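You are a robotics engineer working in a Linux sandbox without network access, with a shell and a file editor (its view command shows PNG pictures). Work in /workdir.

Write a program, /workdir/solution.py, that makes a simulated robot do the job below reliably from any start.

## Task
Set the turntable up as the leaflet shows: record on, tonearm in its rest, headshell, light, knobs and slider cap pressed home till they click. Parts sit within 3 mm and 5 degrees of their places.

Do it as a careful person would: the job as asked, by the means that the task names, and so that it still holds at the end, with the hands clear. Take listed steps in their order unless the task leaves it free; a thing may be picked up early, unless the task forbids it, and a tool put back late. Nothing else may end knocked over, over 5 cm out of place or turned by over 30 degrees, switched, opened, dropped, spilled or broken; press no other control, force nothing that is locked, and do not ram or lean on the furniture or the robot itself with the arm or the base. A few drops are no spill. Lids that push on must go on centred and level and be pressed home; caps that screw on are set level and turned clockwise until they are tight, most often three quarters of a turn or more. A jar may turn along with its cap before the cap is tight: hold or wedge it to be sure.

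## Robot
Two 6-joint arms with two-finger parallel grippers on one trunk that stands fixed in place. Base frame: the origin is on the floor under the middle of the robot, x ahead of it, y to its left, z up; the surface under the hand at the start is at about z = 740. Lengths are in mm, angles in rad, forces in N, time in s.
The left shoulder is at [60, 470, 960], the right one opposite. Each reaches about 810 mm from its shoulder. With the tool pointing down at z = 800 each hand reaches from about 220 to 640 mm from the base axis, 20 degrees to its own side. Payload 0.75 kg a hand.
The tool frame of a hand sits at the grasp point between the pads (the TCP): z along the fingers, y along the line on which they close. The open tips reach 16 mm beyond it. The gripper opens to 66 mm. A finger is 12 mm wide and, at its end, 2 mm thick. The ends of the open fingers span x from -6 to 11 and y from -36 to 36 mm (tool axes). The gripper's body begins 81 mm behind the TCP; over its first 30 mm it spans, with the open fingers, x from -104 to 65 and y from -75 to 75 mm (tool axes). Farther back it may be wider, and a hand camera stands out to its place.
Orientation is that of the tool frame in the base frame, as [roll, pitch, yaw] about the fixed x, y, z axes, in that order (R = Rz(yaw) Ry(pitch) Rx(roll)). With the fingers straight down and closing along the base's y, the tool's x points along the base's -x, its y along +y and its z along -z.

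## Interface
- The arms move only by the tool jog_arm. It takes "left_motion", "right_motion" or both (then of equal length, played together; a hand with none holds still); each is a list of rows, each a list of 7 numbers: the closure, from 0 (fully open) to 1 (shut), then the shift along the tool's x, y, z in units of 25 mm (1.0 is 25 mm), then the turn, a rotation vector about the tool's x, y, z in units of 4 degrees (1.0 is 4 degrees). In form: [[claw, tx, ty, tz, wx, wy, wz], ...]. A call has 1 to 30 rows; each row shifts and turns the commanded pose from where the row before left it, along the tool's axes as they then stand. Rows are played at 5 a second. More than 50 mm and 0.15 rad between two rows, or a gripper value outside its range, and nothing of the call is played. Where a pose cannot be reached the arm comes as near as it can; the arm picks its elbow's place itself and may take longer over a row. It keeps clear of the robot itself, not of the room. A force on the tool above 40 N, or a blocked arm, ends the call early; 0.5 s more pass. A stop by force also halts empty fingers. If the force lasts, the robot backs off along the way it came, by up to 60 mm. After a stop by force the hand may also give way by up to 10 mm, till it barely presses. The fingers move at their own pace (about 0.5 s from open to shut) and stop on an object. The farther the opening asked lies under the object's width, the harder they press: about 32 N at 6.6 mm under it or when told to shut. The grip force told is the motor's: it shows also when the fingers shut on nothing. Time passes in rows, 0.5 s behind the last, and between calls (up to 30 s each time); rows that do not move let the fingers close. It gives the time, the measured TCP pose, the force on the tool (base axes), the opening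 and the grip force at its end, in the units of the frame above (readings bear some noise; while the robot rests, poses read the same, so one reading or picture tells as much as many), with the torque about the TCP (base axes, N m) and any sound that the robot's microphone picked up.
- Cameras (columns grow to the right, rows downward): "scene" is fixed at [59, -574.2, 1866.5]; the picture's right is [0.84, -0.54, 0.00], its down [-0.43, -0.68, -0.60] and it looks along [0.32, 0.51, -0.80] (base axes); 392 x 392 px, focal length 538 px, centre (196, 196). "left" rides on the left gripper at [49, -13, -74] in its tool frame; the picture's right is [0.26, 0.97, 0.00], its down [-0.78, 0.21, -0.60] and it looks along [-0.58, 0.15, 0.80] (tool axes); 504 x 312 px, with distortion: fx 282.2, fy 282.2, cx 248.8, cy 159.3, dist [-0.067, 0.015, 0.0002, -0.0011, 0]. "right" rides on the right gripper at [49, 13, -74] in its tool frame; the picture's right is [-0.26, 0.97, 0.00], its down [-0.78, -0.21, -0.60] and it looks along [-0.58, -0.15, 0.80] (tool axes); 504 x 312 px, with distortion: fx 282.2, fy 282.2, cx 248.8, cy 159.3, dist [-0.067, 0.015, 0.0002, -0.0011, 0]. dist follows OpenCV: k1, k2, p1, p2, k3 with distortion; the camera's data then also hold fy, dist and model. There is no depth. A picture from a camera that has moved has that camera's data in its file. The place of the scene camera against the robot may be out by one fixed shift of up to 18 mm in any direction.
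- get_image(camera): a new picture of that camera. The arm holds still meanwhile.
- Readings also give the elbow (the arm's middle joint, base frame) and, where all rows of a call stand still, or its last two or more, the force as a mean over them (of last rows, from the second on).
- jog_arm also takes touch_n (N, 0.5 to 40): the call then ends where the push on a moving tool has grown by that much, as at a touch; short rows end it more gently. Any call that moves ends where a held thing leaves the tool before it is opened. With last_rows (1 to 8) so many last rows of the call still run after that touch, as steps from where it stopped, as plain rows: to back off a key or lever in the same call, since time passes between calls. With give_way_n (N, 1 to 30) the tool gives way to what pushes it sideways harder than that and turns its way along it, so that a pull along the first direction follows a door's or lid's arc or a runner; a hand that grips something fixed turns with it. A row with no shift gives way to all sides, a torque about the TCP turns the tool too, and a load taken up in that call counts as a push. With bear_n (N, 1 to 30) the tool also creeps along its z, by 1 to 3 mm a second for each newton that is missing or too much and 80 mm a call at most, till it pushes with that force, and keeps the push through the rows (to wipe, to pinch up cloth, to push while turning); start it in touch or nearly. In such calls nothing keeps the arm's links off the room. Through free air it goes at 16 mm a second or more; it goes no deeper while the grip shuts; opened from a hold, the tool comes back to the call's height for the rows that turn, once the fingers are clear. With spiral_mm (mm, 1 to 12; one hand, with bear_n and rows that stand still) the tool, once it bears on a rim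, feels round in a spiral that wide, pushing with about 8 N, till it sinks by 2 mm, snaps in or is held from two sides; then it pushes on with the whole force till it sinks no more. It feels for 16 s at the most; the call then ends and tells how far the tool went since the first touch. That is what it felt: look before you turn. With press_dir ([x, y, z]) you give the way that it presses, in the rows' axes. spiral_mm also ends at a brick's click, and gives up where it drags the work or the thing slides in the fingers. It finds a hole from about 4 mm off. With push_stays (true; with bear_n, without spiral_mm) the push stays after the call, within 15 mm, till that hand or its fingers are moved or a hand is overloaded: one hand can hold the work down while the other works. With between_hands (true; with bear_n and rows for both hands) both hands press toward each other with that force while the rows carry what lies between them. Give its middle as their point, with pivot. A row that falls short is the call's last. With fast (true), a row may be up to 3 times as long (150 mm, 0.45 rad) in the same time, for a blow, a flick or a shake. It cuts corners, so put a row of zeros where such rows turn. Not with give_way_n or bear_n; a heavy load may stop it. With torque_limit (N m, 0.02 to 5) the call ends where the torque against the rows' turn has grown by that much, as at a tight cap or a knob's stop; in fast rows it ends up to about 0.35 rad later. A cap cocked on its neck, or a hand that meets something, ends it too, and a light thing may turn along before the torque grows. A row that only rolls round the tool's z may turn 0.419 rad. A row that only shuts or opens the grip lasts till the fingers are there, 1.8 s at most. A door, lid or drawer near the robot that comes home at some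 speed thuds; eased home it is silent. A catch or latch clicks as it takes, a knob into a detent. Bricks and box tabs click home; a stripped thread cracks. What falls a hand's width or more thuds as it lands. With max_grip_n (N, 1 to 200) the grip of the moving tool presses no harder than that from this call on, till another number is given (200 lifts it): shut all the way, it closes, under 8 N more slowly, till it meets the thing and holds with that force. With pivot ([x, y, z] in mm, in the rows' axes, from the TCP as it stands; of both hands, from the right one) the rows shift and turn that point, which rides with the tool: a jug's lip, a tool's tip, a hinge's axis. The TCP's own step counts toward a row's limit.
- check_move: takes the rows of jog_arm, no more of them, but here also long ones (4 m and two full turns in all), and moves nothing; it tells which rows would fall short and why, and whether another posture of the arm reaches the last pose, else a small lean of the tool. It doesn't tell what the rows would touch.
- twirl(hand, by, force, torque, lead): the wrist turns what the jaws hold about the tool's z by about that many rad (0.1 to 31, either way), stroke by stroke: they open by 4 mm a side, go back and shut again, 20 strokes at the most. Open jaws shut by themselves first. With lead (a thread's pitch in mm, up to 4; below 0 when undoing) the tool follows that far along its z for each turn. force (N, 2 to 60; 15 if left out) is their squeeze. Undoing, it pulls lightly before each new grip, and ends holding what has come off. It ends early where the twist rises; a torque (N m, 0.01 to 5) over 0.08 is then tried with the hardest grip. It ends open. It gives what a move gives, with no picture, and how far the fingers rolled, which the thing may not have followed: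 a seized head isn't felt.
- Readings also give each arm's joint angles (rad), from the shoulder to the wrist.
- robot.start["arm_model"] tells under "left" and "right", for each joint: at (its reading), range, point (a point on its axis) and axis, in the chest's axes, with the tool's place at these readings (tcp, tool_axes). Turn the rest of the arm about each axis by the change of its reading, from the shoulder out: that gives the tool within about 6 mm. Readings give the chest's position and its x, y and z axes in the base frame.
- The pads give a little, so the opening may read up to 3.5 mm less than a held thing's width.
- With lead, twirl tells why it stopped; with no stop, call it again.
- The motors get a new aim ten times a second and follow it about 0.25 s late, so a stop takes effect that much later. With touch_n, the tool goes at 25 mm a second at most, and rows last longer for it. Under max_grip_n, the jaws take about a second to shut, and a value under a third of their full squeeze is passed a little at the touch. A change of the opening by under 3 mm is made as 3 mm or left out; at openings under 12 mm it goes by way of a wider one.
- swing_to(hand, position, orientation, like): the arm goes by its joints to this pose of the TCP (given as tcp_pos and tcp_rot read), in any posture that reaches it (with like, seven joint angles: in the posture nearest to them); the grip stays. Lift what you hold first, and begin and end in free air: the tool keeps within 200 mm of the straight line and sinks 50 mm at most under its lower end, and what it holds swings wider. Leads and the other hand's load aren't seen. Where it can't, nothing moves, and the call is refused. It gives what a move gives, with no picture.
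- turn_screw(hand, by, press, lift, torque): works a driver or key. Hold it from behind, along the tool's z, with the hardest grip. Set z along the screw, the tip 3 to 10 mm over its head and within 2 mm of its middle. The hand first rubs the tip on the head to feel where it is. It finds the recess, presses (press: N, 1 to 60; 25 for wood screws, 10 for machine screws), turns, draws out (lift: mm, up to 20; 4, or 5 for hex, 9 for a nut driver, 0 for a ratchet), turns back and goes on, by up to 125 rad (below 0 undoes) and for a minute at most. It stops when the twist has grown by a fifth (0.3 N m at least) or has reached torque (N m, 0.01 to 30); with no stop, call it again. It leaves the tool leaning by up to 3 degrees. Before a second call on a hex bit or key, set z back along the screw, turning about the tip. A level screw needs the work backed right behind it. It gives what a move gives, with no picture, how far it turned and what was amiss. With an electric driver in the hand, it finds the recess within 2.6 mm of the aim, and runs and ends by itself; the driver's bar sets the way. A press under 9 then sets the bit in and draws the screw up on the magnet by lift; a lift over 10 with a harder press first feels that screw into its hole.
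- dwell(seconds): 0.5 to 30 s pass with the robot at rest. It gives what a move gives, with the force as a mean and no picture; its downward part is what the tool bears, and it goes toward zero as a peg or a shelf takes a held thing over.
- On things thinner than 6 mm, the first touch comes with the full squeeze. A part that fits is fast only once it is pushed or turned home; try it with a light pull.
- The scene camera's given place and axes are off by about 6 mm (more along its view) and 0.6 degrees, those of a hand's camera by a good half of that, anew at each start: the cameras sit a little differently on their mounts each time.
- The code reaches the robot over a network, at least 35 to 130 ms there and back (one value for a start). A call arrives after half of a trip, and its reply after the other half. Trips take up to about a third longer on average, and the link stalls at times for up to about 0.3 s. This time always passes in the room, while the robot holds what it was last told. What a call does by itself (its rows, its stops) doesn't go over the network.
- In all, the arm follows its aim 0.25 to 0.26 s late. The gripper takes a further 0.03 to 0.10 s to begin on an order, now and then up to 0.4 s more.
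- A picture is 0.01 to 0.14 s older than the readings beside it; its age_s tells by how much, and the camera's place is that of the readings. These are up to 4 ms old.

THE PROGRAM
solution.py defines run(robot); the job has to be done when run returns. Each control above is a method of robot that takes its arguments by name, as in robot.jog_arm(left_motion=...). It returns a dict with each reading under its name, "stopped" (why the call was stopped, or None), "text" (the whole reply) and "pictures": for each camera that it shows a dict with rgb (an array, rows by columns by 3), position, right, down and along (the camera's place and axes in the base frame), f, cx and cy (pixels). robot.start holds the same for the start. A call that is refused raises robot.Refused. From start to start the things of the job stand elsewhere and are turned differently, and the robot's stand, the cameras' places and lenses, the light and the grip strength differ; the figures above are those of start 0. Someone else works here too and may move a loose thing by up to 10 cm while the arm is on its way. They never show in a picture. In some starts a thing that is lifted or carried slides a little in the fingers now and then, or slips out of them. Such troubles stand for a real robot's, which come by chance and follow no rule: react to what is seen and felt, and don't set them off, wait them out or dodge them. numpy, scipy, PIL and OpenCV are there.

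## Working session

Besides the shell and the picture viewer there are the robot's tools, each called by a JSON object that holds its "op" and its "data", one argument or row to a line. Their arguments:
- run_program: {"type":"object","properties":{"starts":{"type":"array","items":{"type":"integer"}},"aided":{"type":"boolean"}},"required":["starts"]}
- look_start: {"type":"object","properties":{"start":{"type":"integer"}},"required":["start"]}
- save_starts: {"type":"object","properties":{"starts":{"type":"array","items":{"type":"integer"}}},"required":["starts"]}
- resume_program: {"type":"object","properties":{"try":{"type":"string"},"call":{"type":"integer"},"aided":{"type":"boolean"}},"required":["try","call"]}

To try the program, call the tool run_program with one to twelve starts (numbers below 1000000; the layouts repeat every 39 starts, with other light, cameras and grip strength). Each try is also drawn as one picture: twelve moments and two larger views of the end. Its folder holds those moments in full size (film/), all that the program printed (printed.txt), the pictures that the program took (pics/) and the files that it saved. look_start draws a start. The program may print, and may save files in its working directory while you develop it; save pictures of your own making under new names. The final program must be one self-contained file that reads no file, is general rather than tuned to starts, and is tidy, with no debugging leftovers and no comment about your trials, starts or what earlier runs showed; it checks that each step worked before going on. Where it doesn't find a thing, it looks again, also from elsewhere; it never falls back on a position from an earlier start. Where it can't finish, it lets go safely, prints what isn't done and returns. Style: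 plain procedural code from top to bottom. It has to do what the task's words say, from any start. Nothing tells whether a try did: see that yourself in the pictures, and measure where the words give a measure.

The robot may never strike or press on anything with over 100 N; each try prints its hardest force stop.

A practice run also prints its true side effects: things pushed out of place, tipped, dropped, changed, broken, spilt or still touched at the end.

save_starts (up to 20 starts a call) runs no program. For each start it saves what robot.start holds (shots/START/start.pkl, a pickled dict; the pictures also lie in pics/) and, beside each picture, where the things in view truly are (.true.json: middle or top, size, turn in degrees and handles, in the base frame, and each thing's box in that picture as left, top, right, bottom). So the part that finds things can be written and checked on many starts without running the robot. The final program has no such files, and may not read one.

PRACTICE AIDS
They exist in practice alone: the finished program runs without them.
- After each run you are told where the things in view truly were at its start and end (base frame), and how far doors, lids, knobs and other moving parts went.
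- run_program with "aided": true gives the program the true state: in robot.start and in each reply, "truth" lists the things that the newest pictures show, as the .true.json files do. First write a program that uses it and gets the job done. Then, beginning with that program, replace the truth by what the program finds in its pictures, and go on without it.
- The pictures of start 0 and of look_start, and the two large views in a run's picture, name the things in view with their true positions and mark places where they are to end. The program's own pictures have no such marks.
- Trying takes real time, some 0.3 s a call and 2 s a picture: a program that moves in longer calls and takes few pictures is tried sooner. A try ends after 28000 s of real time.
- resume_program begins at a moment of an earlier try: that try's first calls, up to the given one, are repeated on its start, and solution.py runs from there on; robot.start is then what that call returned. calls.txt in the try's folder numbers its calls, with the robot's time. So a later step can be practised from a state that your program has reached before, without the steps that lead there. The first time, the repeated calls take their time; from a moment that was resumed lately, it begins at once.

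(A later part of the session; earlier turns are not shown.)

```bash
cd /workdir; ls; wc -l src/*.py dbg.py; cat mk.sh sm.sh lg.sh ed.py; cat src/00_head.py src/10_geom.py src/20_shapes.py
```

```text
aided.py
an1.py
an10.py
an11.py
an12.py
an13.py
an14.py
an15.py
an16.py
an17.py
an2.py
an20.py
an21.py
an3.py
an4.py
an5.py
an6.py
an7.py
an8.py
an9.py
arm0.py
ba.py
basem.py
cal8.pkl
cal9.pkl
cal9_13.pkl
cal9_19.pkl
cal9_23.pkl
d2.py
d3.py
d4.py
dbg.py
dev.py
e1.py
e2.py
e3.py
e4.py
e5.py
e6.py
e7.py
ed.py
explib.py
fing.py
g8.pkl
g8_3.pkl
g8_4.pkl
g8_5.pkl
g8_6.pkl
head.py
kin.py
lg.sh
m0.py
m1.py
m2.py
m3.py
m4.py
m5.py
m6.py
mk.sh
o1.txt
o2.txt
p0.py
p0s.py
p1.py
pics
poses8.pkl
rec.py
resume.txt
runs
s1.py
sheet.py
shots
show.py
sm.sh
solution.py
src
start0
summ.py
sv.py
t1.py
t2.py
tmp_a.py
tmp_b.py
truthmap.py
v
xl.py
   92 src/00_head.py
   82 src/10_geom.py
  119 src/20_shapes.py
   69 src/25_base.py
   99 src/27_parts.py
  164 src/30_fit.py
  129 src/40_kin.py
  165 src/50_move.py
  152 src/55_travel.py
  108 src/60_sight.py
  133 src/65_find.py
   83 src/67_survey.py
  145 src/70_plan.py
  278 src/80_handle.py
   91 src/90_job.py
  112 dbg.py
 2021 total
#!/bin/bash
cat src/*.py dbg.py "$@" > solution.py && python -c "import solution;solution.run"
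#!/bin/bash
for d in runs/$(printf %03d $1)_start${2:-*}; do echo "== $d"; grep -E "${3:-SETBACK|MOVED|Stopped|done|set up|REFUSED|RSS}" $d/log.txt | sed 's/SETBACK why Setback//' | cut -c1-${W:-130} | awk '{k=$0; sub(/^ *[0-9]+ +[0-9]+ /,"",k); gsub(/[0-9]+/,"",k); if(k==p){n++}else{if(n)print "   (x" n+1 ")"; n=0; print}; p=k} END{if(n)print "   (x" n+1 ")"}'; tail -3 $d/printed.txt; done
#!/bin/bash
# lg.sh run start [from part] [to part]
d=$(ls -d runs/$(printf %03d $1)_start${2:-*} | head -1); grep -v "stops so far: [0-9]*, the hardest at [0-9]* N *$" $d/log.txt | sed -n "/SNAP.* ${3:-hub}/,/SNAP.* ${4:-ZZZ}/p" | cut -c1-${W:-150}
def sub(p,*pairs):
    s=open(p).read()
    for a,b in zip(pairs[::2],pairs[1::2]):
        assert s.count(a)==1,(p,a,s.count(a));s=s.replace(a,b)
    open(p,'w').write(s)
def cut(p,a,b,new):
    s=open(p).read();i=s.index(a);j=s.index(b,i+1) if b else len(s)
    open(p,'w').write(s[:i]+new+s[j:])
"""Sets the turntable up as its leaflet shows, with two arms and their hand cameras."""
from contextlib import suppress
from itertools import islice, product
from types import SimpleNamespace

import cv2
import numpy as np
from scipy.spatial import ConvexHull
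from scipy.spatial.transform import Rotation

EYE = np.eye(3)
UP = EYE[2]
TABLE = 740.0

# The arms: waist, shoulder, elbow, forearm, wrist and roll.
SHOULDERS = {"left": np.array([60.0, 470, 960]), "right": np.array([60.0, -470, 960])}
JOINT_SIGNS = {"left": np.array([-1, 1, 1, -1, 1, -1]), "right": np.ones(6)}
JOINT_AXES = np.array([2, 1, 1, 2, 1, 2])
LINKS = [(offset, ((axis + 1) % 3, (axis + 2) % 3)) for axis, offset in
         zip(JOINT_AXES, [(0, 0, 0), (0, 0, 0), (59.55, 0, 300), (0, 0, 300), (0, 0, 0), (0, 0, 0)])]
HAND_LENGTH = 199.8
FULL_OPENING = 66.0
TIP = np.array([2.9, 0, 16])
STANDOFF = 42.0
VIEW_AIM = np.array([0, -0.18, 0.984])
FOREARM_RADIUS = 42.0
TRUNK_FRONT, STAND_FRONT, STAND_TOP = 90.0, 182.0, 840.0
OTHER = {"left": "right", "right": "left"}
LEAST_BEND = 0.15
MASSES = [(1, 0.8, (10, 0, 210)), (2, 0.32, (0, 0, 110)), (3, 0.41, (0, 0, -45)), (4, 0.115, (0, 0, 42)),
          (5, 0.85, (-17, 0, 112))]
COMPLIANCE = np.array([12.5, 4.4, 4.3, 18, 14, 18]) / 1e6
SAG = np.array([0, 2.6, 2.2, 9, 7, 0]) / 1000
FRICTION = np.array([4, 12.5, 7.5, 2.5, 2.5, 4]) / 1000
ROW_UNITS = np.repeat([25, np.radians(4)], 3)

# How far off the mount, the six links and the camera may be: three shifts and three turns each.
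ERROR_SPREADS = np.repeat([[3, 0.005]] + 6 * [[0.7, 0.002]] + [[3, 0.004]], 3, axis=1)
ERROR_SPREADS[range(1, 7), 3 + JOINT_AXES] = [0.02, 0.01, 0.01, 0.045, 0.045, 0.045]

# For each colour, how redness, yellowness and brightness drop at its outer edge, and how much any edge counts.
COLOURS = ["any", "dark", "light", "steel", "red", "yellow", "blue", "green", "gold", "orange", "teal", "wood"]
TINTS = np.array([[0, 0, 0, 1], [0, 0, -0.6, 0.2], [0, 0, 0.6, 0.2], [-0.3, -1, 0, 0.55], [1, 0, 0, 0.1],
                  [0, 1, 0, 0.1], [-0.3, -1, 0, 0.1], [-1, 0, 0, 0.1], [0.3, 1, 0, 0.15], [1, 0.4, 0, 0.1],
                  [-1, -0.5, 0, 0.1], [1, 0.6, 0, 0.3]], np.float32)
EDGE_NOISE = 1.5
LEAST_EVIDENCE = 10
LEAST_SUPPORT = {"rack": 0.48, "light": 0.58}

# The ranges of hue, saturation and brightness of the things' colours, with the table at TABLE_TINT.
TABLE_TINT = np.array([1, 0.913, 0.733])
TABLE_PAINT = ((33, 0.17, 0.45), (50, 0.38, 2))
PAINTS = [("red", (-20, 0.35, 0.25), (14, 1, 9)), ("red", (-25, 0.14, 0.25), (20, 1, 9)),
          ("blue", (205, 0.3, 0.25), (245, 1, 9)), ("blue", (200, 0.1, 0.25), (265, 1, 9)),
          ("orange", (14, 0.5, 0.3), (27, 1, 9)), ("wood", (25, 0.38, 0.3), (35, 0.75, 9)),
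          ("yellow", (35, 0.42, 0.3), (62, 1, 9)), ("green", (95, 0.3, 0.25), (157, 1, 9)),
          ("teal", (150, 0.3, 0.08), (200, 1, 9)), ("grey", (-30, 0, 0.2), (330, 0.15, 9)),
          ("white", (-30, 0, 0.9), (330, 0.13, 9)), ("white", (-30, 0, 0.5), (330, 0.16, 9))]

# The turntable's base, in its own frame: x toward the controls, y toward the back.
DECK = 47.0
POST, PIVOT, REST, SOCKET, TAB = (-64, 12), (58, 50), (58, -12), (4, -84), (126, -80)
KNOB_SPOTS = {"red": (126, 72), "yellow": (126, 22), "blue": (126, -28)}
BRACE_SPOTS = np.array([(20, 92, DECK), (100, 97, DECK), (95, -98, DECK), (25, -55, DECK), (-20, -92, DECK),
                        (-54, 12, DECK + 39)])
DISCS = ("slipmat", "record")
STANCE_KEYS = ("tool", "pose", "back", "away", "askew", "opening")
LEG_COST = 5.0

# Spots on the table to look at, and views of the base: spot, distance, side, tilt and spin of the tool.
SURVEY = [(x, side * y) for side in (1, -1)
          for x, y in ((470, 40), (300, 100), (300, 330), (470, 460), (640, 350), (470, 240), (640, 120))]
TOUR = [((90, 0), 330, 0, 10, 0), ((60, 0), 310, 50, 15, 0), ((60, 0), 310, -50, 15, 0), ((70, 20), 300, 0, 20, 90),
        ((70, -20), 300, 0, 30, 180), ((40, 0), 290, 45, 30, 180), ((40, 0), 290, -45, 30, -90)]

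JOB = SimpleNamespace()
ARMS = {}
PLACES = {}
SHAPES = {}
STOWAGE = []
PARTS = {}
THINGS = []


class Setback(Exception):
    """A step that didn't work and may be tried again."""


class Missing(Setback):
    """The named thing isn't where it was noted."""


# ---------------------------------------------------------------- poses

def rot(vector):
    return cv2.Rodrigues(np.asarray(vector, float))[0]


def rx(degrees):
    return rot([np.radians(degrees), 0, 0])


def ry(degrees):
    return rot([0, np.radians(degrees), 0])


def rz(degrees):
    return rot([0, 0, np.radians(degrees)])


def pose(R=EYE, t=(0, 0, 0)):
    T = np.eye(4)
    T[:3, :3], T[:3, 3] = R, t
    return T


def shift(*t):
    return pose(EYE, np.ravel(t))


def inv(T):
    return pose(T[:3, :3].T, -T[:3, :3].T @ T[:3, 3])


def apply(T, X):
    return np.asarray(X, float) @ T[:3, :3].T + T[:3, 3]


def step_pose(v):
    """The pose of a small step: three shifts and a rotation vector."""
    return pose(rot(v[3:6]), v[:3])


def step_of(T):
    return np.r_[T[:3, 3], Rotation.from_matrix(T[:3, :3]).as_rotvec()]


def moved(T, t):
    """T shifted by t in the outer frame."""
    return shift(t) @ T


def squared_up(R):
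    u, _, v = np.linalg.svd(R)
    return u @ v


def unit(v):
    v = np.asarray(v, float)
    return v / (np.linalg.norm(v, axis=-1, keepdims=True) + 1e-12)


def norm(v):
    return np.linalg.norm(v, axis=-1)


def angle_between(A, B):
    return np.degrees(norm(step_of(inv(A) @ B)[3:]))


def heading(v):
    return np.degrees(np.arctan2(v[1], v[0]))


def wrap(degrees):
    return (degrees + 180) % 360 - 180


def carry_matrix(T):
    """Turns a small step in T's own frame into the same step in the outer frame."""
    R, t = T[:3, :3], T[:3, 3]
    return np.block([[R, np.cross(t, R.T).T], [np.zeros((3, 3)), R]])


# ---------------------------------------------------------------- shapes
# A shape is a list of convex solids and printed lines. Each is cut into short edges that carry
# the normals of the faces beside them, a point on their inner side and the colour found there.

def cut_edges(a, b, na, nb, inner, colour, weight, printed):
    count = np.ceil(norm(b - a) / np.clip(norm(b - a) / 40, 1.5, 6)).astype(int)
    i = np.repeat(np.arange(len(a)), count)
    along = ((np.arange(len(i)) - np.repeat(np.cumsum(count) - count, count) + 0.5) / count[i])[:, None]
    return dict(mid=a[i] + along * (b - a)[i], run=((b - a) / count[:, None])[i], na=na[i], nb=nb[i],
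                inner=np.broadcast_to(inner, a.shape)[i], colour=np.full(len(i), COLOURS.index(colour)),
                weight=np.full(len(i), float(weight)), printed=np.full(len(i), printed))


def solid(points, colour, weight=1.0, T=np.eye(4), rounded=False):
    """The hull of points given in frame T. Its bounds are a box there, or a cylinder about z if rounded."""
    low, high = np.min(points, 0), np.max(points, 0)
    bounds = inv(T @ shift((low + high) / 2)), (high - low) / 2, rounded * (high - low)[:2].min() / 2
    points = apply(T, points)
    hull = ConvexHull(points)
    face, corner = np.nonzero(hull.neighbors > np.arange(len(hull.simplices))[:, None])
    na, nb = hull.equations[face, :3], hull.equations[hull.neighbors[face, corner], :3]
    bent = (na * nb).sum(1) < 0.99999
    a, b = (points[hull.simplices[face, (corner + k) % 3]][bent] for k in (1, 2))
    middle = points.mean(0)
    return dict(edges=cut_edges(a, b, na[bent], nb[bent], middle, colour, weight, False), points=points,
                planes=np.unique(hull.equations.round(5), axis=0), middle=middle,
                radius=norm(points - middle).max(), bounds=bounds, colour=colour)


def circle_points(r, z):
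    a = np.linspace(0, 2 * np.pi, int(np.clip(4 * r, 24, 120)), endpoint=False)
    return np.c_[r * np.cos(a), r * np.sin(a), np.full(len(a), float(z))]


def turned(profile, colour, T=np.eye(4), weight=1.0):
    """A solid of revolution about z, from (radius, height) pairs."""
    widest = max(r for r, _ in profile)
    ring = circle_points(widest, 0) / widest
    return solid(np.vstack([ring * r + [0, 0, z] for r, z in profile]), colour, weight, T, rounded=True)


def rod(r, z0, z1, colour, T=np.eye(4), ends=(0, 0), weight=1.0):
    """A cylinder about z, with chamfers of the given sizes at its two ends."""
    profile = {(r - ends[0], z0), (r, z0 + ends[0]), (r, z1 - ends[1]), (r - ends[1], z1)}
    return turned(sorted(profile), colour, T, weight)


def block(low, high, colour, fillet=0.0, weight=1.0, T=np.eye(4)):
    low, high = np.array(low, float), np.array(high, float)
    signs = np.array(list(product((-1, 1), repeat=3)))
    ball = unit([v for v in product(range(3), repeat=3) if max(v) == 2]) if fillet else np.zeros((1, 3))
    points = (low + high) / 2 + signs[:, None] * ((high - low) / 2 - fillet + fillet * ball)
    return solid(points.reshape(-1, 3), colour, weight, T)


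def printed_lines(a, b, inner, facing, colour, weight=1.0):
    a, b = np.array(a, float), np.array(b, float)
    facing = np.broadcast_to(np.array(facing, float), a.shape)
    return dict(edges=cut_edges(a, b, facing, facing, inner, colour, weight, True))


def printed_circle(r, z, colour, T=np.eye(4), hole=False, facing=1, weight=1.0):
    """A circle on a face across z; the colour lies inside it, or outside if it is a hole."""
    ring = circle_points(r, z)
    inner = apply(T, ring * [1.5, 1.5, 1] if hole else ring * [0.5, 0.5, 1])
    return printed_lines(apply(T, ring), apply(T, np.roll(ring, 1, 0)), inner, facing * T[:3, 2], colour, weight)


def printed_box(half_x, half_y, z, colour, T=np.eye(4), facing=1, weight=1.0):
    corners = apply(T, [(half_x, half_y, z), (-half_x, half_y, z), (-half_x, -half_y, z), (half_x, -half_y, z)])
    return printed_lines(corners, np.roll(corners, 1, 0), corners.mean(0), facing * T[:3, 2], colour, weight)


def shape(pieces, paint=None, painted=None, order=1, rests=(EYE,)):
    """A shape whose first solids have the paint. It looks the same after 1 / order of a turn about z."""
    edges = {key: np.concatenate([p["edges"][key] for p in pieces]) for key in pieces[0]["edges"]}
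    edges["piece"] = np.concatenate([np.full(len(p["edges"]["mid"]), i) for i, p in enumerate(pieces)])
    solids = [p for p in pieces if "planes" in p]
    points = np.vstack([s["points"] for s in solids])
    middle = (points.min(0) + points.max(0)) / 2
    return dict(edges=edges, solids=solids, points=points, middle=middle, radius=norm(points - middle).max(), order=order,
                paint=paint, painted=np.vstack([s["points"] for s in solids[:painted]]),
                rests=[pose(R, [0, 0, -(points @ R[2]).min()]) for R in rests])


def only_edges(piece, wanted):
    """The piece, of which only the edges at the wanted places are looked for."""
    piece["edges"]["weight"] *= wanted(*piece["edges"]["mid"].T)
    return piece


def distance_to(s, X):
    """The signed distance of points from the bounds of a solid."""
    T, half, corner = s["bounds"]
    d = np.abs(apply(T, X)) - half
    flat = d[:, :2] + corner
    across = norm(np.maximum(flat, 0)) + np.minimum(flat.max(1), 0) - corner
    return np.hypot(np.maximum(across, 0), np.maximum(d[:, 2], 0)) + np.minimum(np.maximum(across, d[:, 2]), 0)


def hidden(X, eye, solids, margin):
    """Which points are cut off from the eye by the solids, grown by the margin."""
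    out = np.zeros(len(X), bool)
    ray = X - eye
    square = (ray * ray).sum(1)
    for s in solids:
        to = s["middle"] - eye
        near = norm(np.clip(ray @ to / square, 0, 1)[:, None] * ray - to) < s["radius"] + 2 * max(margin, 0)
        near = np.flatnonzero(near & ~out)
        if len(near):
            slope = ray[near] @ s["planes"][:, :3].T
            height = s["planes"][:, :3] @ eye + s["planes"][:, 3] - margin
            t = -height / np.where(np.abs(slope) < 1e-9, 1e-9, slope)
            enter = np.where(slope <= -1e-9, t, 0).max(1)
            leave = np.where(slope > -1e-9, t, 1).min(1)
            out[near] = np.maximum(enter, 0) < np.minimum(leave, 1)
    return out
```

```bash
cd /workdir; cat src/25_base.py src/27_parts.py src/30_fit.py
```

```text
# ---------------------------------------------------------------- the hand and the turntable's base

def finger_shape(width):
    """The two fingers in the tool's frame. Only the edges that stand against the background are looked for."""
    pieces = []
    for side in (-1, 1):
        def across(points):
            return (np.array(points) + [0, width / 2, 0]) * [1, side, 1]

        def on_outline(x, y, z):
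            return (z > 15.9) | (z > -30) & ((x > 0) == (side * y - width / 2 > 0.85 + 0.27 * (16 - z)))

        corners = [*product((-2.1, 7.9), (0, 1.7), [16]), *product((-24, 20), (6.1, 28.7), [-45])]
        pieces.append(only_edges(solid(across(corners), "dark"), on_outline))
        ring = circle_points(10, 0)[:, [0, 2, 1]]
        boss = [ring + (x, y, z) for x, z in ((17, -50), (19, -66)) for y in (5, 28)]
        pieces.append(solid(across(np.vstack(boss + [[(-24, 6, -45), (-24, 29, -45)]])), "dark", 0))
    return shape(pieces)


def hand_spheres(hand, width):
    """Spheres (x, y, z, radius) that cover the hand, with a margin that grows away from the fingertips."""
    spheres = []
    for z, side in product((16, 12, 8, 3, -3, -10, -18, -27, -36, -45), (-1, 1)):
        back = (16 - z) / 61
        for x, y in product((-2.1 - 20 * back, 2.9 - 5 * back, 7.9 + 10 * back), (8 * back, 1.7 + 25 * back)):
            spheres.append((x, side * (width / 2 + y), z, 0.3 + 4 * back))
    spheres += [(x, side * (width / 2 + 17), z, 17) for x, z, side in product((-12, 14), (-56, -74), (-1, 1))]
    spheres += [(x, y, -97, 21) for x, y in product((-8, 8), range(-60, 61, 20))]
    spheres += [(x, y, -112, 29) for x, y in product((-45, -66, -87), (-6, 6))]
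    spheres += [(*ARMS[hand].camera[:2, 3], -90, 22), (28, 0, -102, 22)]
    spheres += [(0, 0, z, 38) for z in (-130, -165, -200)]
    return np.array(spheres, float)


def base_shape():
    body = block((-160, -110, 0), (160, 110, DECK), "dark", fillet=6.3, weight=0.5)
    pieces = [only_edges(body, lambda x, y, z: z > 12)]
    for colour, spot in KNOB_SPOTS.items():
        T = shift(*spot, DECK)
        pieces += [printed_circle(15.5, 0, colour, T), printed_circle(11.9, 0, colour, T, hole=True),
                   rod(2.95, 2, 14.5, "any", T, (0, 0.6), 0.5)]
    T = shift(*PIVOT, DECK)
    pieces += [rod(17, 0, 11.8, "dark", T, (0, 0.7), 0.5), rod(3.95, 11.8, 26.7, "any", T, (0, 0.8), 0.5)]
    T = shift(*SOCKET, DECK)
    pieces += [rod(8.95, 0, 12.2, "any", T, (0, 0.5)), printed_circle(3.3, 12.2, "light", T, hole=True, weight=0.5)]
    T = shift(*POST, DECK)
    pieces += [printed_circle(12, 1.9, "light", T), rod(4.9, 1.9, 17.8, "gold", T, (0, 0.8))]
    T = shift(*REST, DECK)
    pieces += [block((-7.8, -3.9, 0), (7.8, 3.9, 26.6), "dark", weight=0.5, T=T)]
    pieces += [block((x, -3.9, 26.6), (x + 3.2, 3.9, 33.6), "dark", weight=0.5, T=T) for x in (-7.8, 4.6)]
    T = shift(*TAB, DECK)
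    pieces += [block((-3.9, -0.95, 0), (3.9, 0.95, 11.7), "any", weight=0.5, T=T),
               printed_box(20, 2, 0, "dark", T, weight=0.5)]
    return shape(pieces)


def bystander_shapes():
    """The things that stay where they are."""
    rack = [block((-70, -55, 0), (70, 55, 8), "wood")]
    rack += [block((-70, y - 3, 8), (70, y + 3, 40), "wood") for y in (-35, -23, 23, 35)]
    tray = [block((-30, -55, 0), (30, 55, 16), "wood"), printed_circle(3.5, 16, "dark", shift(0, 30, 0))]
    tray += [block((x, -37, 16), (x + 5.7, -15, 19.5), "any", weight=0.5) for x in (-15.7, 10)]
    leaflet = [block((-210, 0, 0), (210, 3, 302), "light", T=shift(0, -98, 3) @ pose(rx(-29))),
               block((-190, 20, 0), (190, 96, 190), "any", weight=0)]
    unseen = [block((150, -600, 0), (900, 600, 190), "any"), block((590, -400, 0), (900, 400, 270), "any")]
    return {"unseen": shape(unseen), "rack": shape(rack), "tray": shape(tray, "wood", 1), "leaflet": shape(leaflet)}


# ---------------------------------------------------------------- the parts
# Each part's frame has z up as the part is to sit; the counterweight's z is its bore.

def grips(point, closing, approach, width, reach, tilts=np.arange(-180, 180, 7.5), sides=(1, -1), cost=0.0):
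    """Ways to hold a part at a point: the fingertips reach so far beyond it, tilted about the closing line."""
    found = []
    for tilt, side in product(tilts, sides):
        y, z = side * unit(closing), rot(unit(closing) * np.radians(tilt)) @ approach
        R = np.c_[np.cross(y, z), y, z]
        found.append((pose(R, point - R @ (TIP - [0, 0, reach])), width, cost, np.array(point, float)))
    return found


def add_part(name, paint, pieces, holds, seat, engaged, way=-UP, order=1, flips=False, rests=(EYE,), clicks=False,
             hover=12, nose=(0, 0, 0), host=None, painted=None):
    """Notes a part, which is pushed home the given way."""
    form = SHAPES[name] = shape(pieces, paint, painted, order, rests)
    turns = [pose(rz(360 * k / order)) for k in range(order)]
    turns += [T @ shift(form["middle"]) @ pose(rx(180)) @ shift(-form["middle"]) for T in turns if flips]
    tools, widths, costs, points = map(np.array, zip(*holds))
    PARTS[name] = SimpleNamespace(
        holds=tools, widths=widths, costs=costs, points=points, turns=np.array(turns), round=order > 6, seat=seat,
        engaged=engaged, way=np.array(way, float), clicks=clicks, hover=hover, nose=nose, host=host)


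def platter_pieces():
    pieces = [dict(edges=only_edges(rod(75, 0, 14.7, "any"), lambda x, y, z: z < 14)["edges"])]
    for inner, outer, count in ((62, 75, 24), (19.4, 27.7, 12)):
        pieces += [printed_circle(outer, 15, "any"), printed_circle(inner, 15, "any", hole=True)]
        half = inner * np.tan(np.pi / count)
        pieces += [block((inner, -half, 0), (outer - 0.6, half, 15), "any", weight=0, T=pose(rz(360 * k / count)))
                   for k in range(count)]
    return pieces + [only_edges(block((27, -5.4, 0), (62.5, 5.4, 14.8), "any", T=pose(rz(angle))),
                                lambda x, y, z: np.abs(np.hypot(x, y) - 45) < 16) for angle in (0, 120, 240)]


def disc_pieces(radius, colour, circles):
    return [rod(radius, 0, 2, colour)] + [printed_circle(r, z, ink, hole=hole, facing=z - 1)
                                          for r, ink, hole in circles for z in (0, 2)]


def describe_parts():
    """The parts in the leaflet's order."""
    X, Y, down, lengthwise = EYE[0], EYE[1], -UP, pose(rx(-90))
    post, tube = shift(*POST, DECK + 2), shift(*PIVOT, DECK + 30.8)
    upright = np.arange(-67.5, 68, 7.5)

    add_part("hub", "yellow", [rod(26, 0, 4, "gold"), rod(17.9, 4, 19, "any", ends=(0, 0.6)), printed_circle(17.3, 19, "any"),
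                     rod(3.5, 19, 41.5, "any", ends=(0, 0.6))],
             grips((0, 0, 13), Y, down, 36, 6, sides=[1]), post, 16, order=36)
    add_part("platter", "grey", platter_pieces(), grips((0, 0, 9), Y, down, 55.4, 6, np.arange(-15, 53, 7.5)),
             post @ shift(0, 0, 4), 15, order=3, flips=True, hover=35, host="hub")
    PARTS["platter"].round = True
    add_part("slipmat", "teal", disc_pieces(83.7, "teal", [(3.6, "teal", True), (50, "light", True), (54.8, "light", False),
                                                   (70.3, "light", True), (75, "light", False)]),
             grips((76, 0, 1), UP, -X, 2, 7, [0], [1]), post @ shift(0, 0, 19), 13, order=36, flips=True, rests=(rx(90), EYE), host="hub")
    add_part("adapter", "orange", [turned([(18.4, 0), (18.7, 0.3), (18.7, 11), (15.8, 16)], "orange"),
                         printed_circle(15.8, 16, "any"), printed_circle(3.6, 16, "any", hole=True),
                         printed_circle(3.6, 0, "any", hole=True, facing=-1)],
             grips((0, 0, 8), Y, down, 37.4, 4, sides=[1]), post @ shift(0, 0, 21), 21, order=36, host="hub")
    add_part("record", "red", [rod(44, 0, 2, "red", weight=0)] + disc_pieces(87.4, "dark", [(19.3, "red", True), (44, "red", False)]),
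             grips((79.5, 0, 1), UP, -X, 2, 7, [0], [1]), post @ shift(0, 0, 21), 11, order=36, flips=True, rests=(rx(90), EYE), host="adapter", painted=1)

    T = shift(0, 0, 19) @ lengthwise
    add_part("tonearm", "grey", [rod(14, 0, 27.1, "any", ends=(0.7, 0.9)), rod(4, -84.2, -13.4, "any", T),
                         rod(6.25, -100, -84.2, "any", T, (0.3, 0.3)), rod(4.5, 13.4, 49, "any", T, (0, 0.5)),
                         printed_circle(3.15, -100, "dark", T, facing=-1, weight=2)],
             [hold for turn in (0, -25, 25) for hold in
              grips((0, 0, 16), rz(turn) @ X, down, 28, 8, upright, cost=abs(turn) / 40)],
             shift(*PIVOT, DECK + 11.8), 15)
    add_part("counterweight", "odd", [rod(14, -8, 8, "any", ends=(0.6, 0.6))] +
             [printed_circle(4.5, 8 * side, "dark", facing=side) for side in (1, -1)],
             grips((0, 0, 0), Y, X, 28, 5, np.arange(-90, 91, 7.5), [1]), tube @ shift(0, 28, 0) @ lengthwise, 29, way=-Y,
             order=36, flips=True, hover=7, host="tonearm")
    add_part("headshell", "red", [block((-9, -46.2, 2), (9, -6.2, 4.3), "red"), block((-7.8, -41.7, -12.5), (7.8, -11.2, 2), "red"),
                           rod(5.55, -6.2, 0, "any", lengthwise), rod(3, 0, 9.9, "gold", lengthwise, (0, 0.5)),
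                           block((9, -40, 3.8), (21.5, -36.7, 4.8), "any")],
             grips((0, -21, -1), X, down, 18, 6, upright), tube @ shift(0, -100, 0), 10, way=Y, clicks=True, hover=8, nose=(0, 10, 0), host="tonearm", painted=2)

    for colour, spot in KNOB_SPOTS.items():
        add_part(colour + " knob", colour, [rod(10.55, 0, 18.8, colour, ends=(0, 0.7)), printed_circle(6.6, 19, colour, hole=True)],
                 grips((0, 0, 11.5), Y, down, 21, 6, sides=[1]) + grips((0, 0, 14), Y, down, 21, 4, upright, [1], 1.5),
                 shift(*spot, DECK + 1), 13.5, order=36, clicks=True)
    add_part("cap", "green", [block((-7.2, -11.1, 0), (7.2, 11.1, 17), "green", 2.2), printed_box(1.1, 9.1, 17, "light"),
                     printed_box(4.6, 1.25, 0, "dark", facing=-1)],
             grips((0, 0, 9.5), Y, down, 22, 3, sides=[1]) + grips((0, 0, 10), X, down, 14.4, 4, sides=[1]) +
             grips((0, 0, 8.5), UP, X, 17, 3), shift(*TAB, DECK + 2), 10, order=2, rests=(ry(90), EYE), clicks=True)
    add_part("light", "white", [rod(6.85, 0, 40, "any", ends=(0.5, 0.7)), rod(3, -10.8, 0, "gold", ends=(0.5, 0)),
                       dict(edges=only_edges(rod(6.9, 27.2, 34.3, "blue"), lambda x, y, z: np.abs(z - 30.7) > 3)["edges"])],
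             grips((0, 0, 22), Y, down, 13.7, 2.5, sides=[1]) + grips((0, 0, 14.6), UP, X, 51, 2.5, [0], cost=1.5),
             shift(*SOCKET, DECK + 12.2), 11, order=36, rests=(ry(90),), clicks=True, nose=(0, 0, -11), painted=1)

    THINGS.extend([*DISCS, "rack", "tray", "leaflet", *(name for name in PARTS if name not in DISCS)])
    for name in DISCS:
        SHAPES[name]["rests"][0][2, 3] += 8
        STOWAGE.extend((name, "rack", shift(0, y, 0) @ SHAPES[name]["rests"][0]) for y in (-28, 30))
    STOWAGE.append(("counterweight", "tray", shift(0, -25.5, 30) @ lengthwise))


# ---------------------------------------------------------------- fitting shapes to pictures

def project(view, X):
    z = np.maximum(X[..., 2], 1e-3)
    x, y = X[..., 0] / z, X[..., 1] / z
    k1, k2, p1, p2, _ = view["dist"]
    r2 = np.minimum(x * x + y * y, 4)
    s = 1 + r2 * (k1 + r2 * k2)
    return np.stack([view["f"] * (x * s + 2 * p1 * x * y + p2 * (r2 + 2 * x * x)) + view["cx"],
                     view["fy"] * (y * s + p1 * (r2 + 2 * y * y) + 2 * p2 * x * y) + view["cy"]], -1)


def rays(view, pixels):
    K = np.array([[view["f"], 0, view["cx"]], [0, view["fy"], view["cy"]], [0, 0, 1]])
    xy = cv2.undistortPoints(np.asarray(pixels, float).reshape(-1, 1, 2), K, view["dist"]).reshape(-1, 2)
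    return np.c_[xy, np.ones(len(xy))]


def in_picture(view, pixels, border=2):
    h, w = view["rgb"].shape[:2]
    return ((pixels >= border) & (pixels <= [w - 1 - border, h - 1 - border])).all(-1)


def pick_pixels(image, pixels, way=cv2.INTER_LINEAR):
    maps = pixels.astype(np.float32).reshape(-1, pixels.shape[-2], 2)
    out = cv2.remap(image, maps, None, way, borderMode=cv2.BORDER_REPLICATE)
    return out.reshape(pixels.shape[:-1] + image.shape[2:])


def outline(view, form, T, blockers=(), most=700):
    """Samples of the visible outline of a shape whose pose in the camera's frame is T."""
    e = form["edges"]
    eye = inv(T)[:3, 3]
    sight = eye - e["mid"]
    a, b = (e["na"] * sight).sum(1), (e["nb"] * sight).sum(1)
    i = np.flatnonzero(np.where(e["printed"], a > 0.12 * norm(sight), a * b < 0) & (e["weight"] > 0))
    Y = apply(T, e["mid"][i])
    at = project(view, Y)
    keep = (Y[:, 2] > 15) & in_picture(view, at, 3)
    i, Y, at = i[keep], Y[keep], at[keep]
    run = project(view, Y + e["run"][i] @ T[:3, :3].T) - at
    length = norm(run)
    gap = max(2.0, length.sum() / most)
    keep = np.diff(np.floor(np.cumsum(length) / gap), prepend=0) > 0
    keep[keep] = ~hidden(e["mid"][i[keep]], eye, form["solids"], -0.25)
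    for other, T_other, margin in blockers:
        back = inv(T_other)
        keep[keep] = ~hidden(apply(back, Y[keep]), back[:3, 3], other["solids"], margin)
    i, Y, at, run = i[keep], Y[keep], at[keep], run[keep]
    normal = unit(run[:, ::-1] * [1, -1])
    inward = project(view, Y + 0.2 * unit(e["inner"][i] - e["mid"][i]) @ T[:3, :3].T) - at
    normal *= np.where((inward * normal).sum(1) > 0, -1, 1)[:, None]
    return dict(X=e["mid"][i], at=at, normal=normal, colour=e["colour"][i], piece=e["piece"][i],
                weight=e["weight"][i])


def tint(rgb):
    """Redness, yellowness and the logarithm of brightness."""
    r, g, b = np.moveaxis(np.maximum(rgb, 0), -1, 0)
    level = (r + g + b) / 3 + 25
    return np.stack([(r - g) / level, ((r + g) / 2 - b) / level, np.log(level - 15)], -1)


def edge_score(change, level, tint_change, colour):
    """How much a change of colour, from inside to outside, looks like the edge of that colour."""
    size = norm(change)
    hint = TINTS[colour]
    gate = np.clip(hint[..., 3] - 6 * (tint_change * hint[..., :3]).sum(-1), 0.03, 1)
    return gate * size / (size + 0.2 * level + 10)


def edge_candidates(view, line, reach):
    """Offsets and scores of the edges that lie across each sample of an outline."""
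    s = np.arange(-reach - 1.5, reach + 1.51, 0.5)
    along = line["normal"][:, None, ::-1] * [1, -1]
    at = line["at"][:, None] + s[:, None] * line["normal"][:, None]
    profile = sum(pick_pixels(view["image"], at + k * along, cv2.INTER_CUBIC) for k in (-1, 0, 1)) / 3
    change = (profile[:, 3:-1] + profile[:, 4:] - profile[:, 1:-3] - profile[:, :-4]) * 0.6
    tints = tint(profile)
    score = edge_score(change, norm(profile[:, 2:-2]), tints[:, 4:] - tints[:, :-4], line["colour"][:, None])
    size = norm(change)
    before, here, after = size[:, :-2], size[:, 1:-1], size[:, 2:]
    peak = (here >= before) & (here > after)
    offset = s[3:-3] + 0.25 * (before - after) / np.minimum(before - 2 * here + after, -1e-6) * peak
    return offset, score[:, 1:-1] * peak


def pixel_motion(view, T, X):
    """How the pictures of points move with a small step of their shape."""
    at = project(view, apply(T, X))
    ways = [np.broadcast_to(a, X.shape) for a in EYE] + [np.cross(a, X) for a in EYE]
    return np.stack([(project(view, apply(T, X + 1e-3 * way)) - at) * 1e3 for way in ways], -1)


def search(view, form, T, spread, blockers=(), tries=2500, keep=1):
    """The best poses near T, drawn at random with the given spread and narrowed down."""
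    line = outline(view, form, T, blockers, most=160)
    if len(line["X"]) < 12:
        return [T]
    if "slopes" not in view:
        soft = cv2.GaussianBlur(view["image"], (0, 0), 1.1)
        both = np.dstack([soft, tint(soft)])
        view["slopes"] = 3 * np.gradient(both, axis=1), 3 * np.gradient(both, axis=0), norm(soft)
    dx, dy, level = view["slopes"]
    motion = pixel_motion(view, T, line["X"]) @ spread
    nx, ny = line["normal"].T[:, None, :, None].astype(np.float32)

    def rate(z):
        at = np.rint(line["at"] + np.einsum("nij,kj->kni", motion, z)).astype(int)
        seen = in_picture(view, at)
        u, v = np.moveaxis(at * seen[..., None], -1, 0)
        change = dx[v, u] * nx + dy[v, u] * ny
        score = edge_score(change[..., :3], level[v, u], change[..., 3:], line["colour"])
        return np.where(seen, score, 0.1) @ line["weight"] / line["weight"].sum() - 0.004 * (z * z).sum(1)

    rng = np.random.default_rng(0)
    z = rng.normal(size=(tries, spread.shape[1]))
    score = np.concatenate([rate(part) for part in np.array_split(z, tries // 400 + 1)])
    best = np.argsort(-score)[:12]
    z, score = z[best], score[best]
    for size in (0.4, 0.25, 0.15, 0.1, 0.05):
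        trial = z[:, None] + size * rng.normal(size=(len(z), 30, z.shape[1]))
        trial[:, 0] = z
        rating = rate(trial.reshape(-1, z.shape[1])).reshape(len(z), -1)
        z, score = trial[np.arange(len(z)), rating.argmax(1)], rating.max(1)
    found = []
    for k in np.argsort(-score):
        if all(norm(motion @ (z[k] - other)).mean() > 3 for other in found):
            found.append(z[k])
    return [T @ step_pose(spread @ x) for x in found[:keep]]


def refine(view, form, T, prior, spread, blockers=(), widths=(2.5, 1.2, 0.7)):
    """Draws the shape's outline onto the picture's edges. Steps from the prior pose are spread @ z."""
    z = np.linalg.lstsq(spread, step_of(inv(prior) @ T), rcond=None)[0]
    result = dict(T=T, support=0.0, count=0, evidence=0.0, information=np.zeros((6, 6)))
    for width in widths:
        T = prior @ step_pose(spread @ z)
        line = outline(view, form, T, blockers)
        if len(line["X"]) < 10:
            return dict(result, support=0.0, evidence=0.0)
        offset, score = edge_candidates(view, line, np.ceil(2.5 * width))
        J = np.einsum("ni,nij->nj", line["normal"], pixel_motion(view, T, line["X"]))
        A, z0, rows = J @ spread, z, np.arange(len(J))
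        for w in (width, width, 0.8 * width, 0.7 * width, 0.7 * width):
            miss = offset - (A @ (z - z0))[:, None]
            likely = score ** 2 * np.exp(-0.5 * (miss / w) ** 2)
            best = likely.argmax(1)
            weight = line["weight"] * likely[rows, best] / (likely[rows, best] + 0.06) / (EDGE_NOISE * max(w, 0.6)) ** 2
            z = z + np.linalg.solve((A.T * weight) @ A + np.eye(len(z)), (A.T * weight) @ miss[rows, best] - z)
        hit = (score * (np.abs(offset - (A @ (z - z0))[:, None]) < 1.0)).max(1)
        good = np.clip((hit - 0.1) / 0.2, 0, 1)
        result = dict(T=prior @ step_pose(spread @ z), support=good @ line["weight"] / line["weight"].sum(),
                      count=len(J), evidence=(good - 0.4) @ line["weight"], information=(J.T * weight) @ J,
                      line=line, good=good, miss=miss[rows, best], surprise=norm(z))
    return result


def fit(view, form, T, spread, blockers=(), tries=2500, keep=2):
    """The pose of a shape in the camera's frame, from a guess T that is known to within the spread."""
    starts = search(view, form, T, spread, blockers, tries, keep)
    return max((refine(view, form, start, T, spread, blockers) for start in starts), key=lambda r: r["evidence"])
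```

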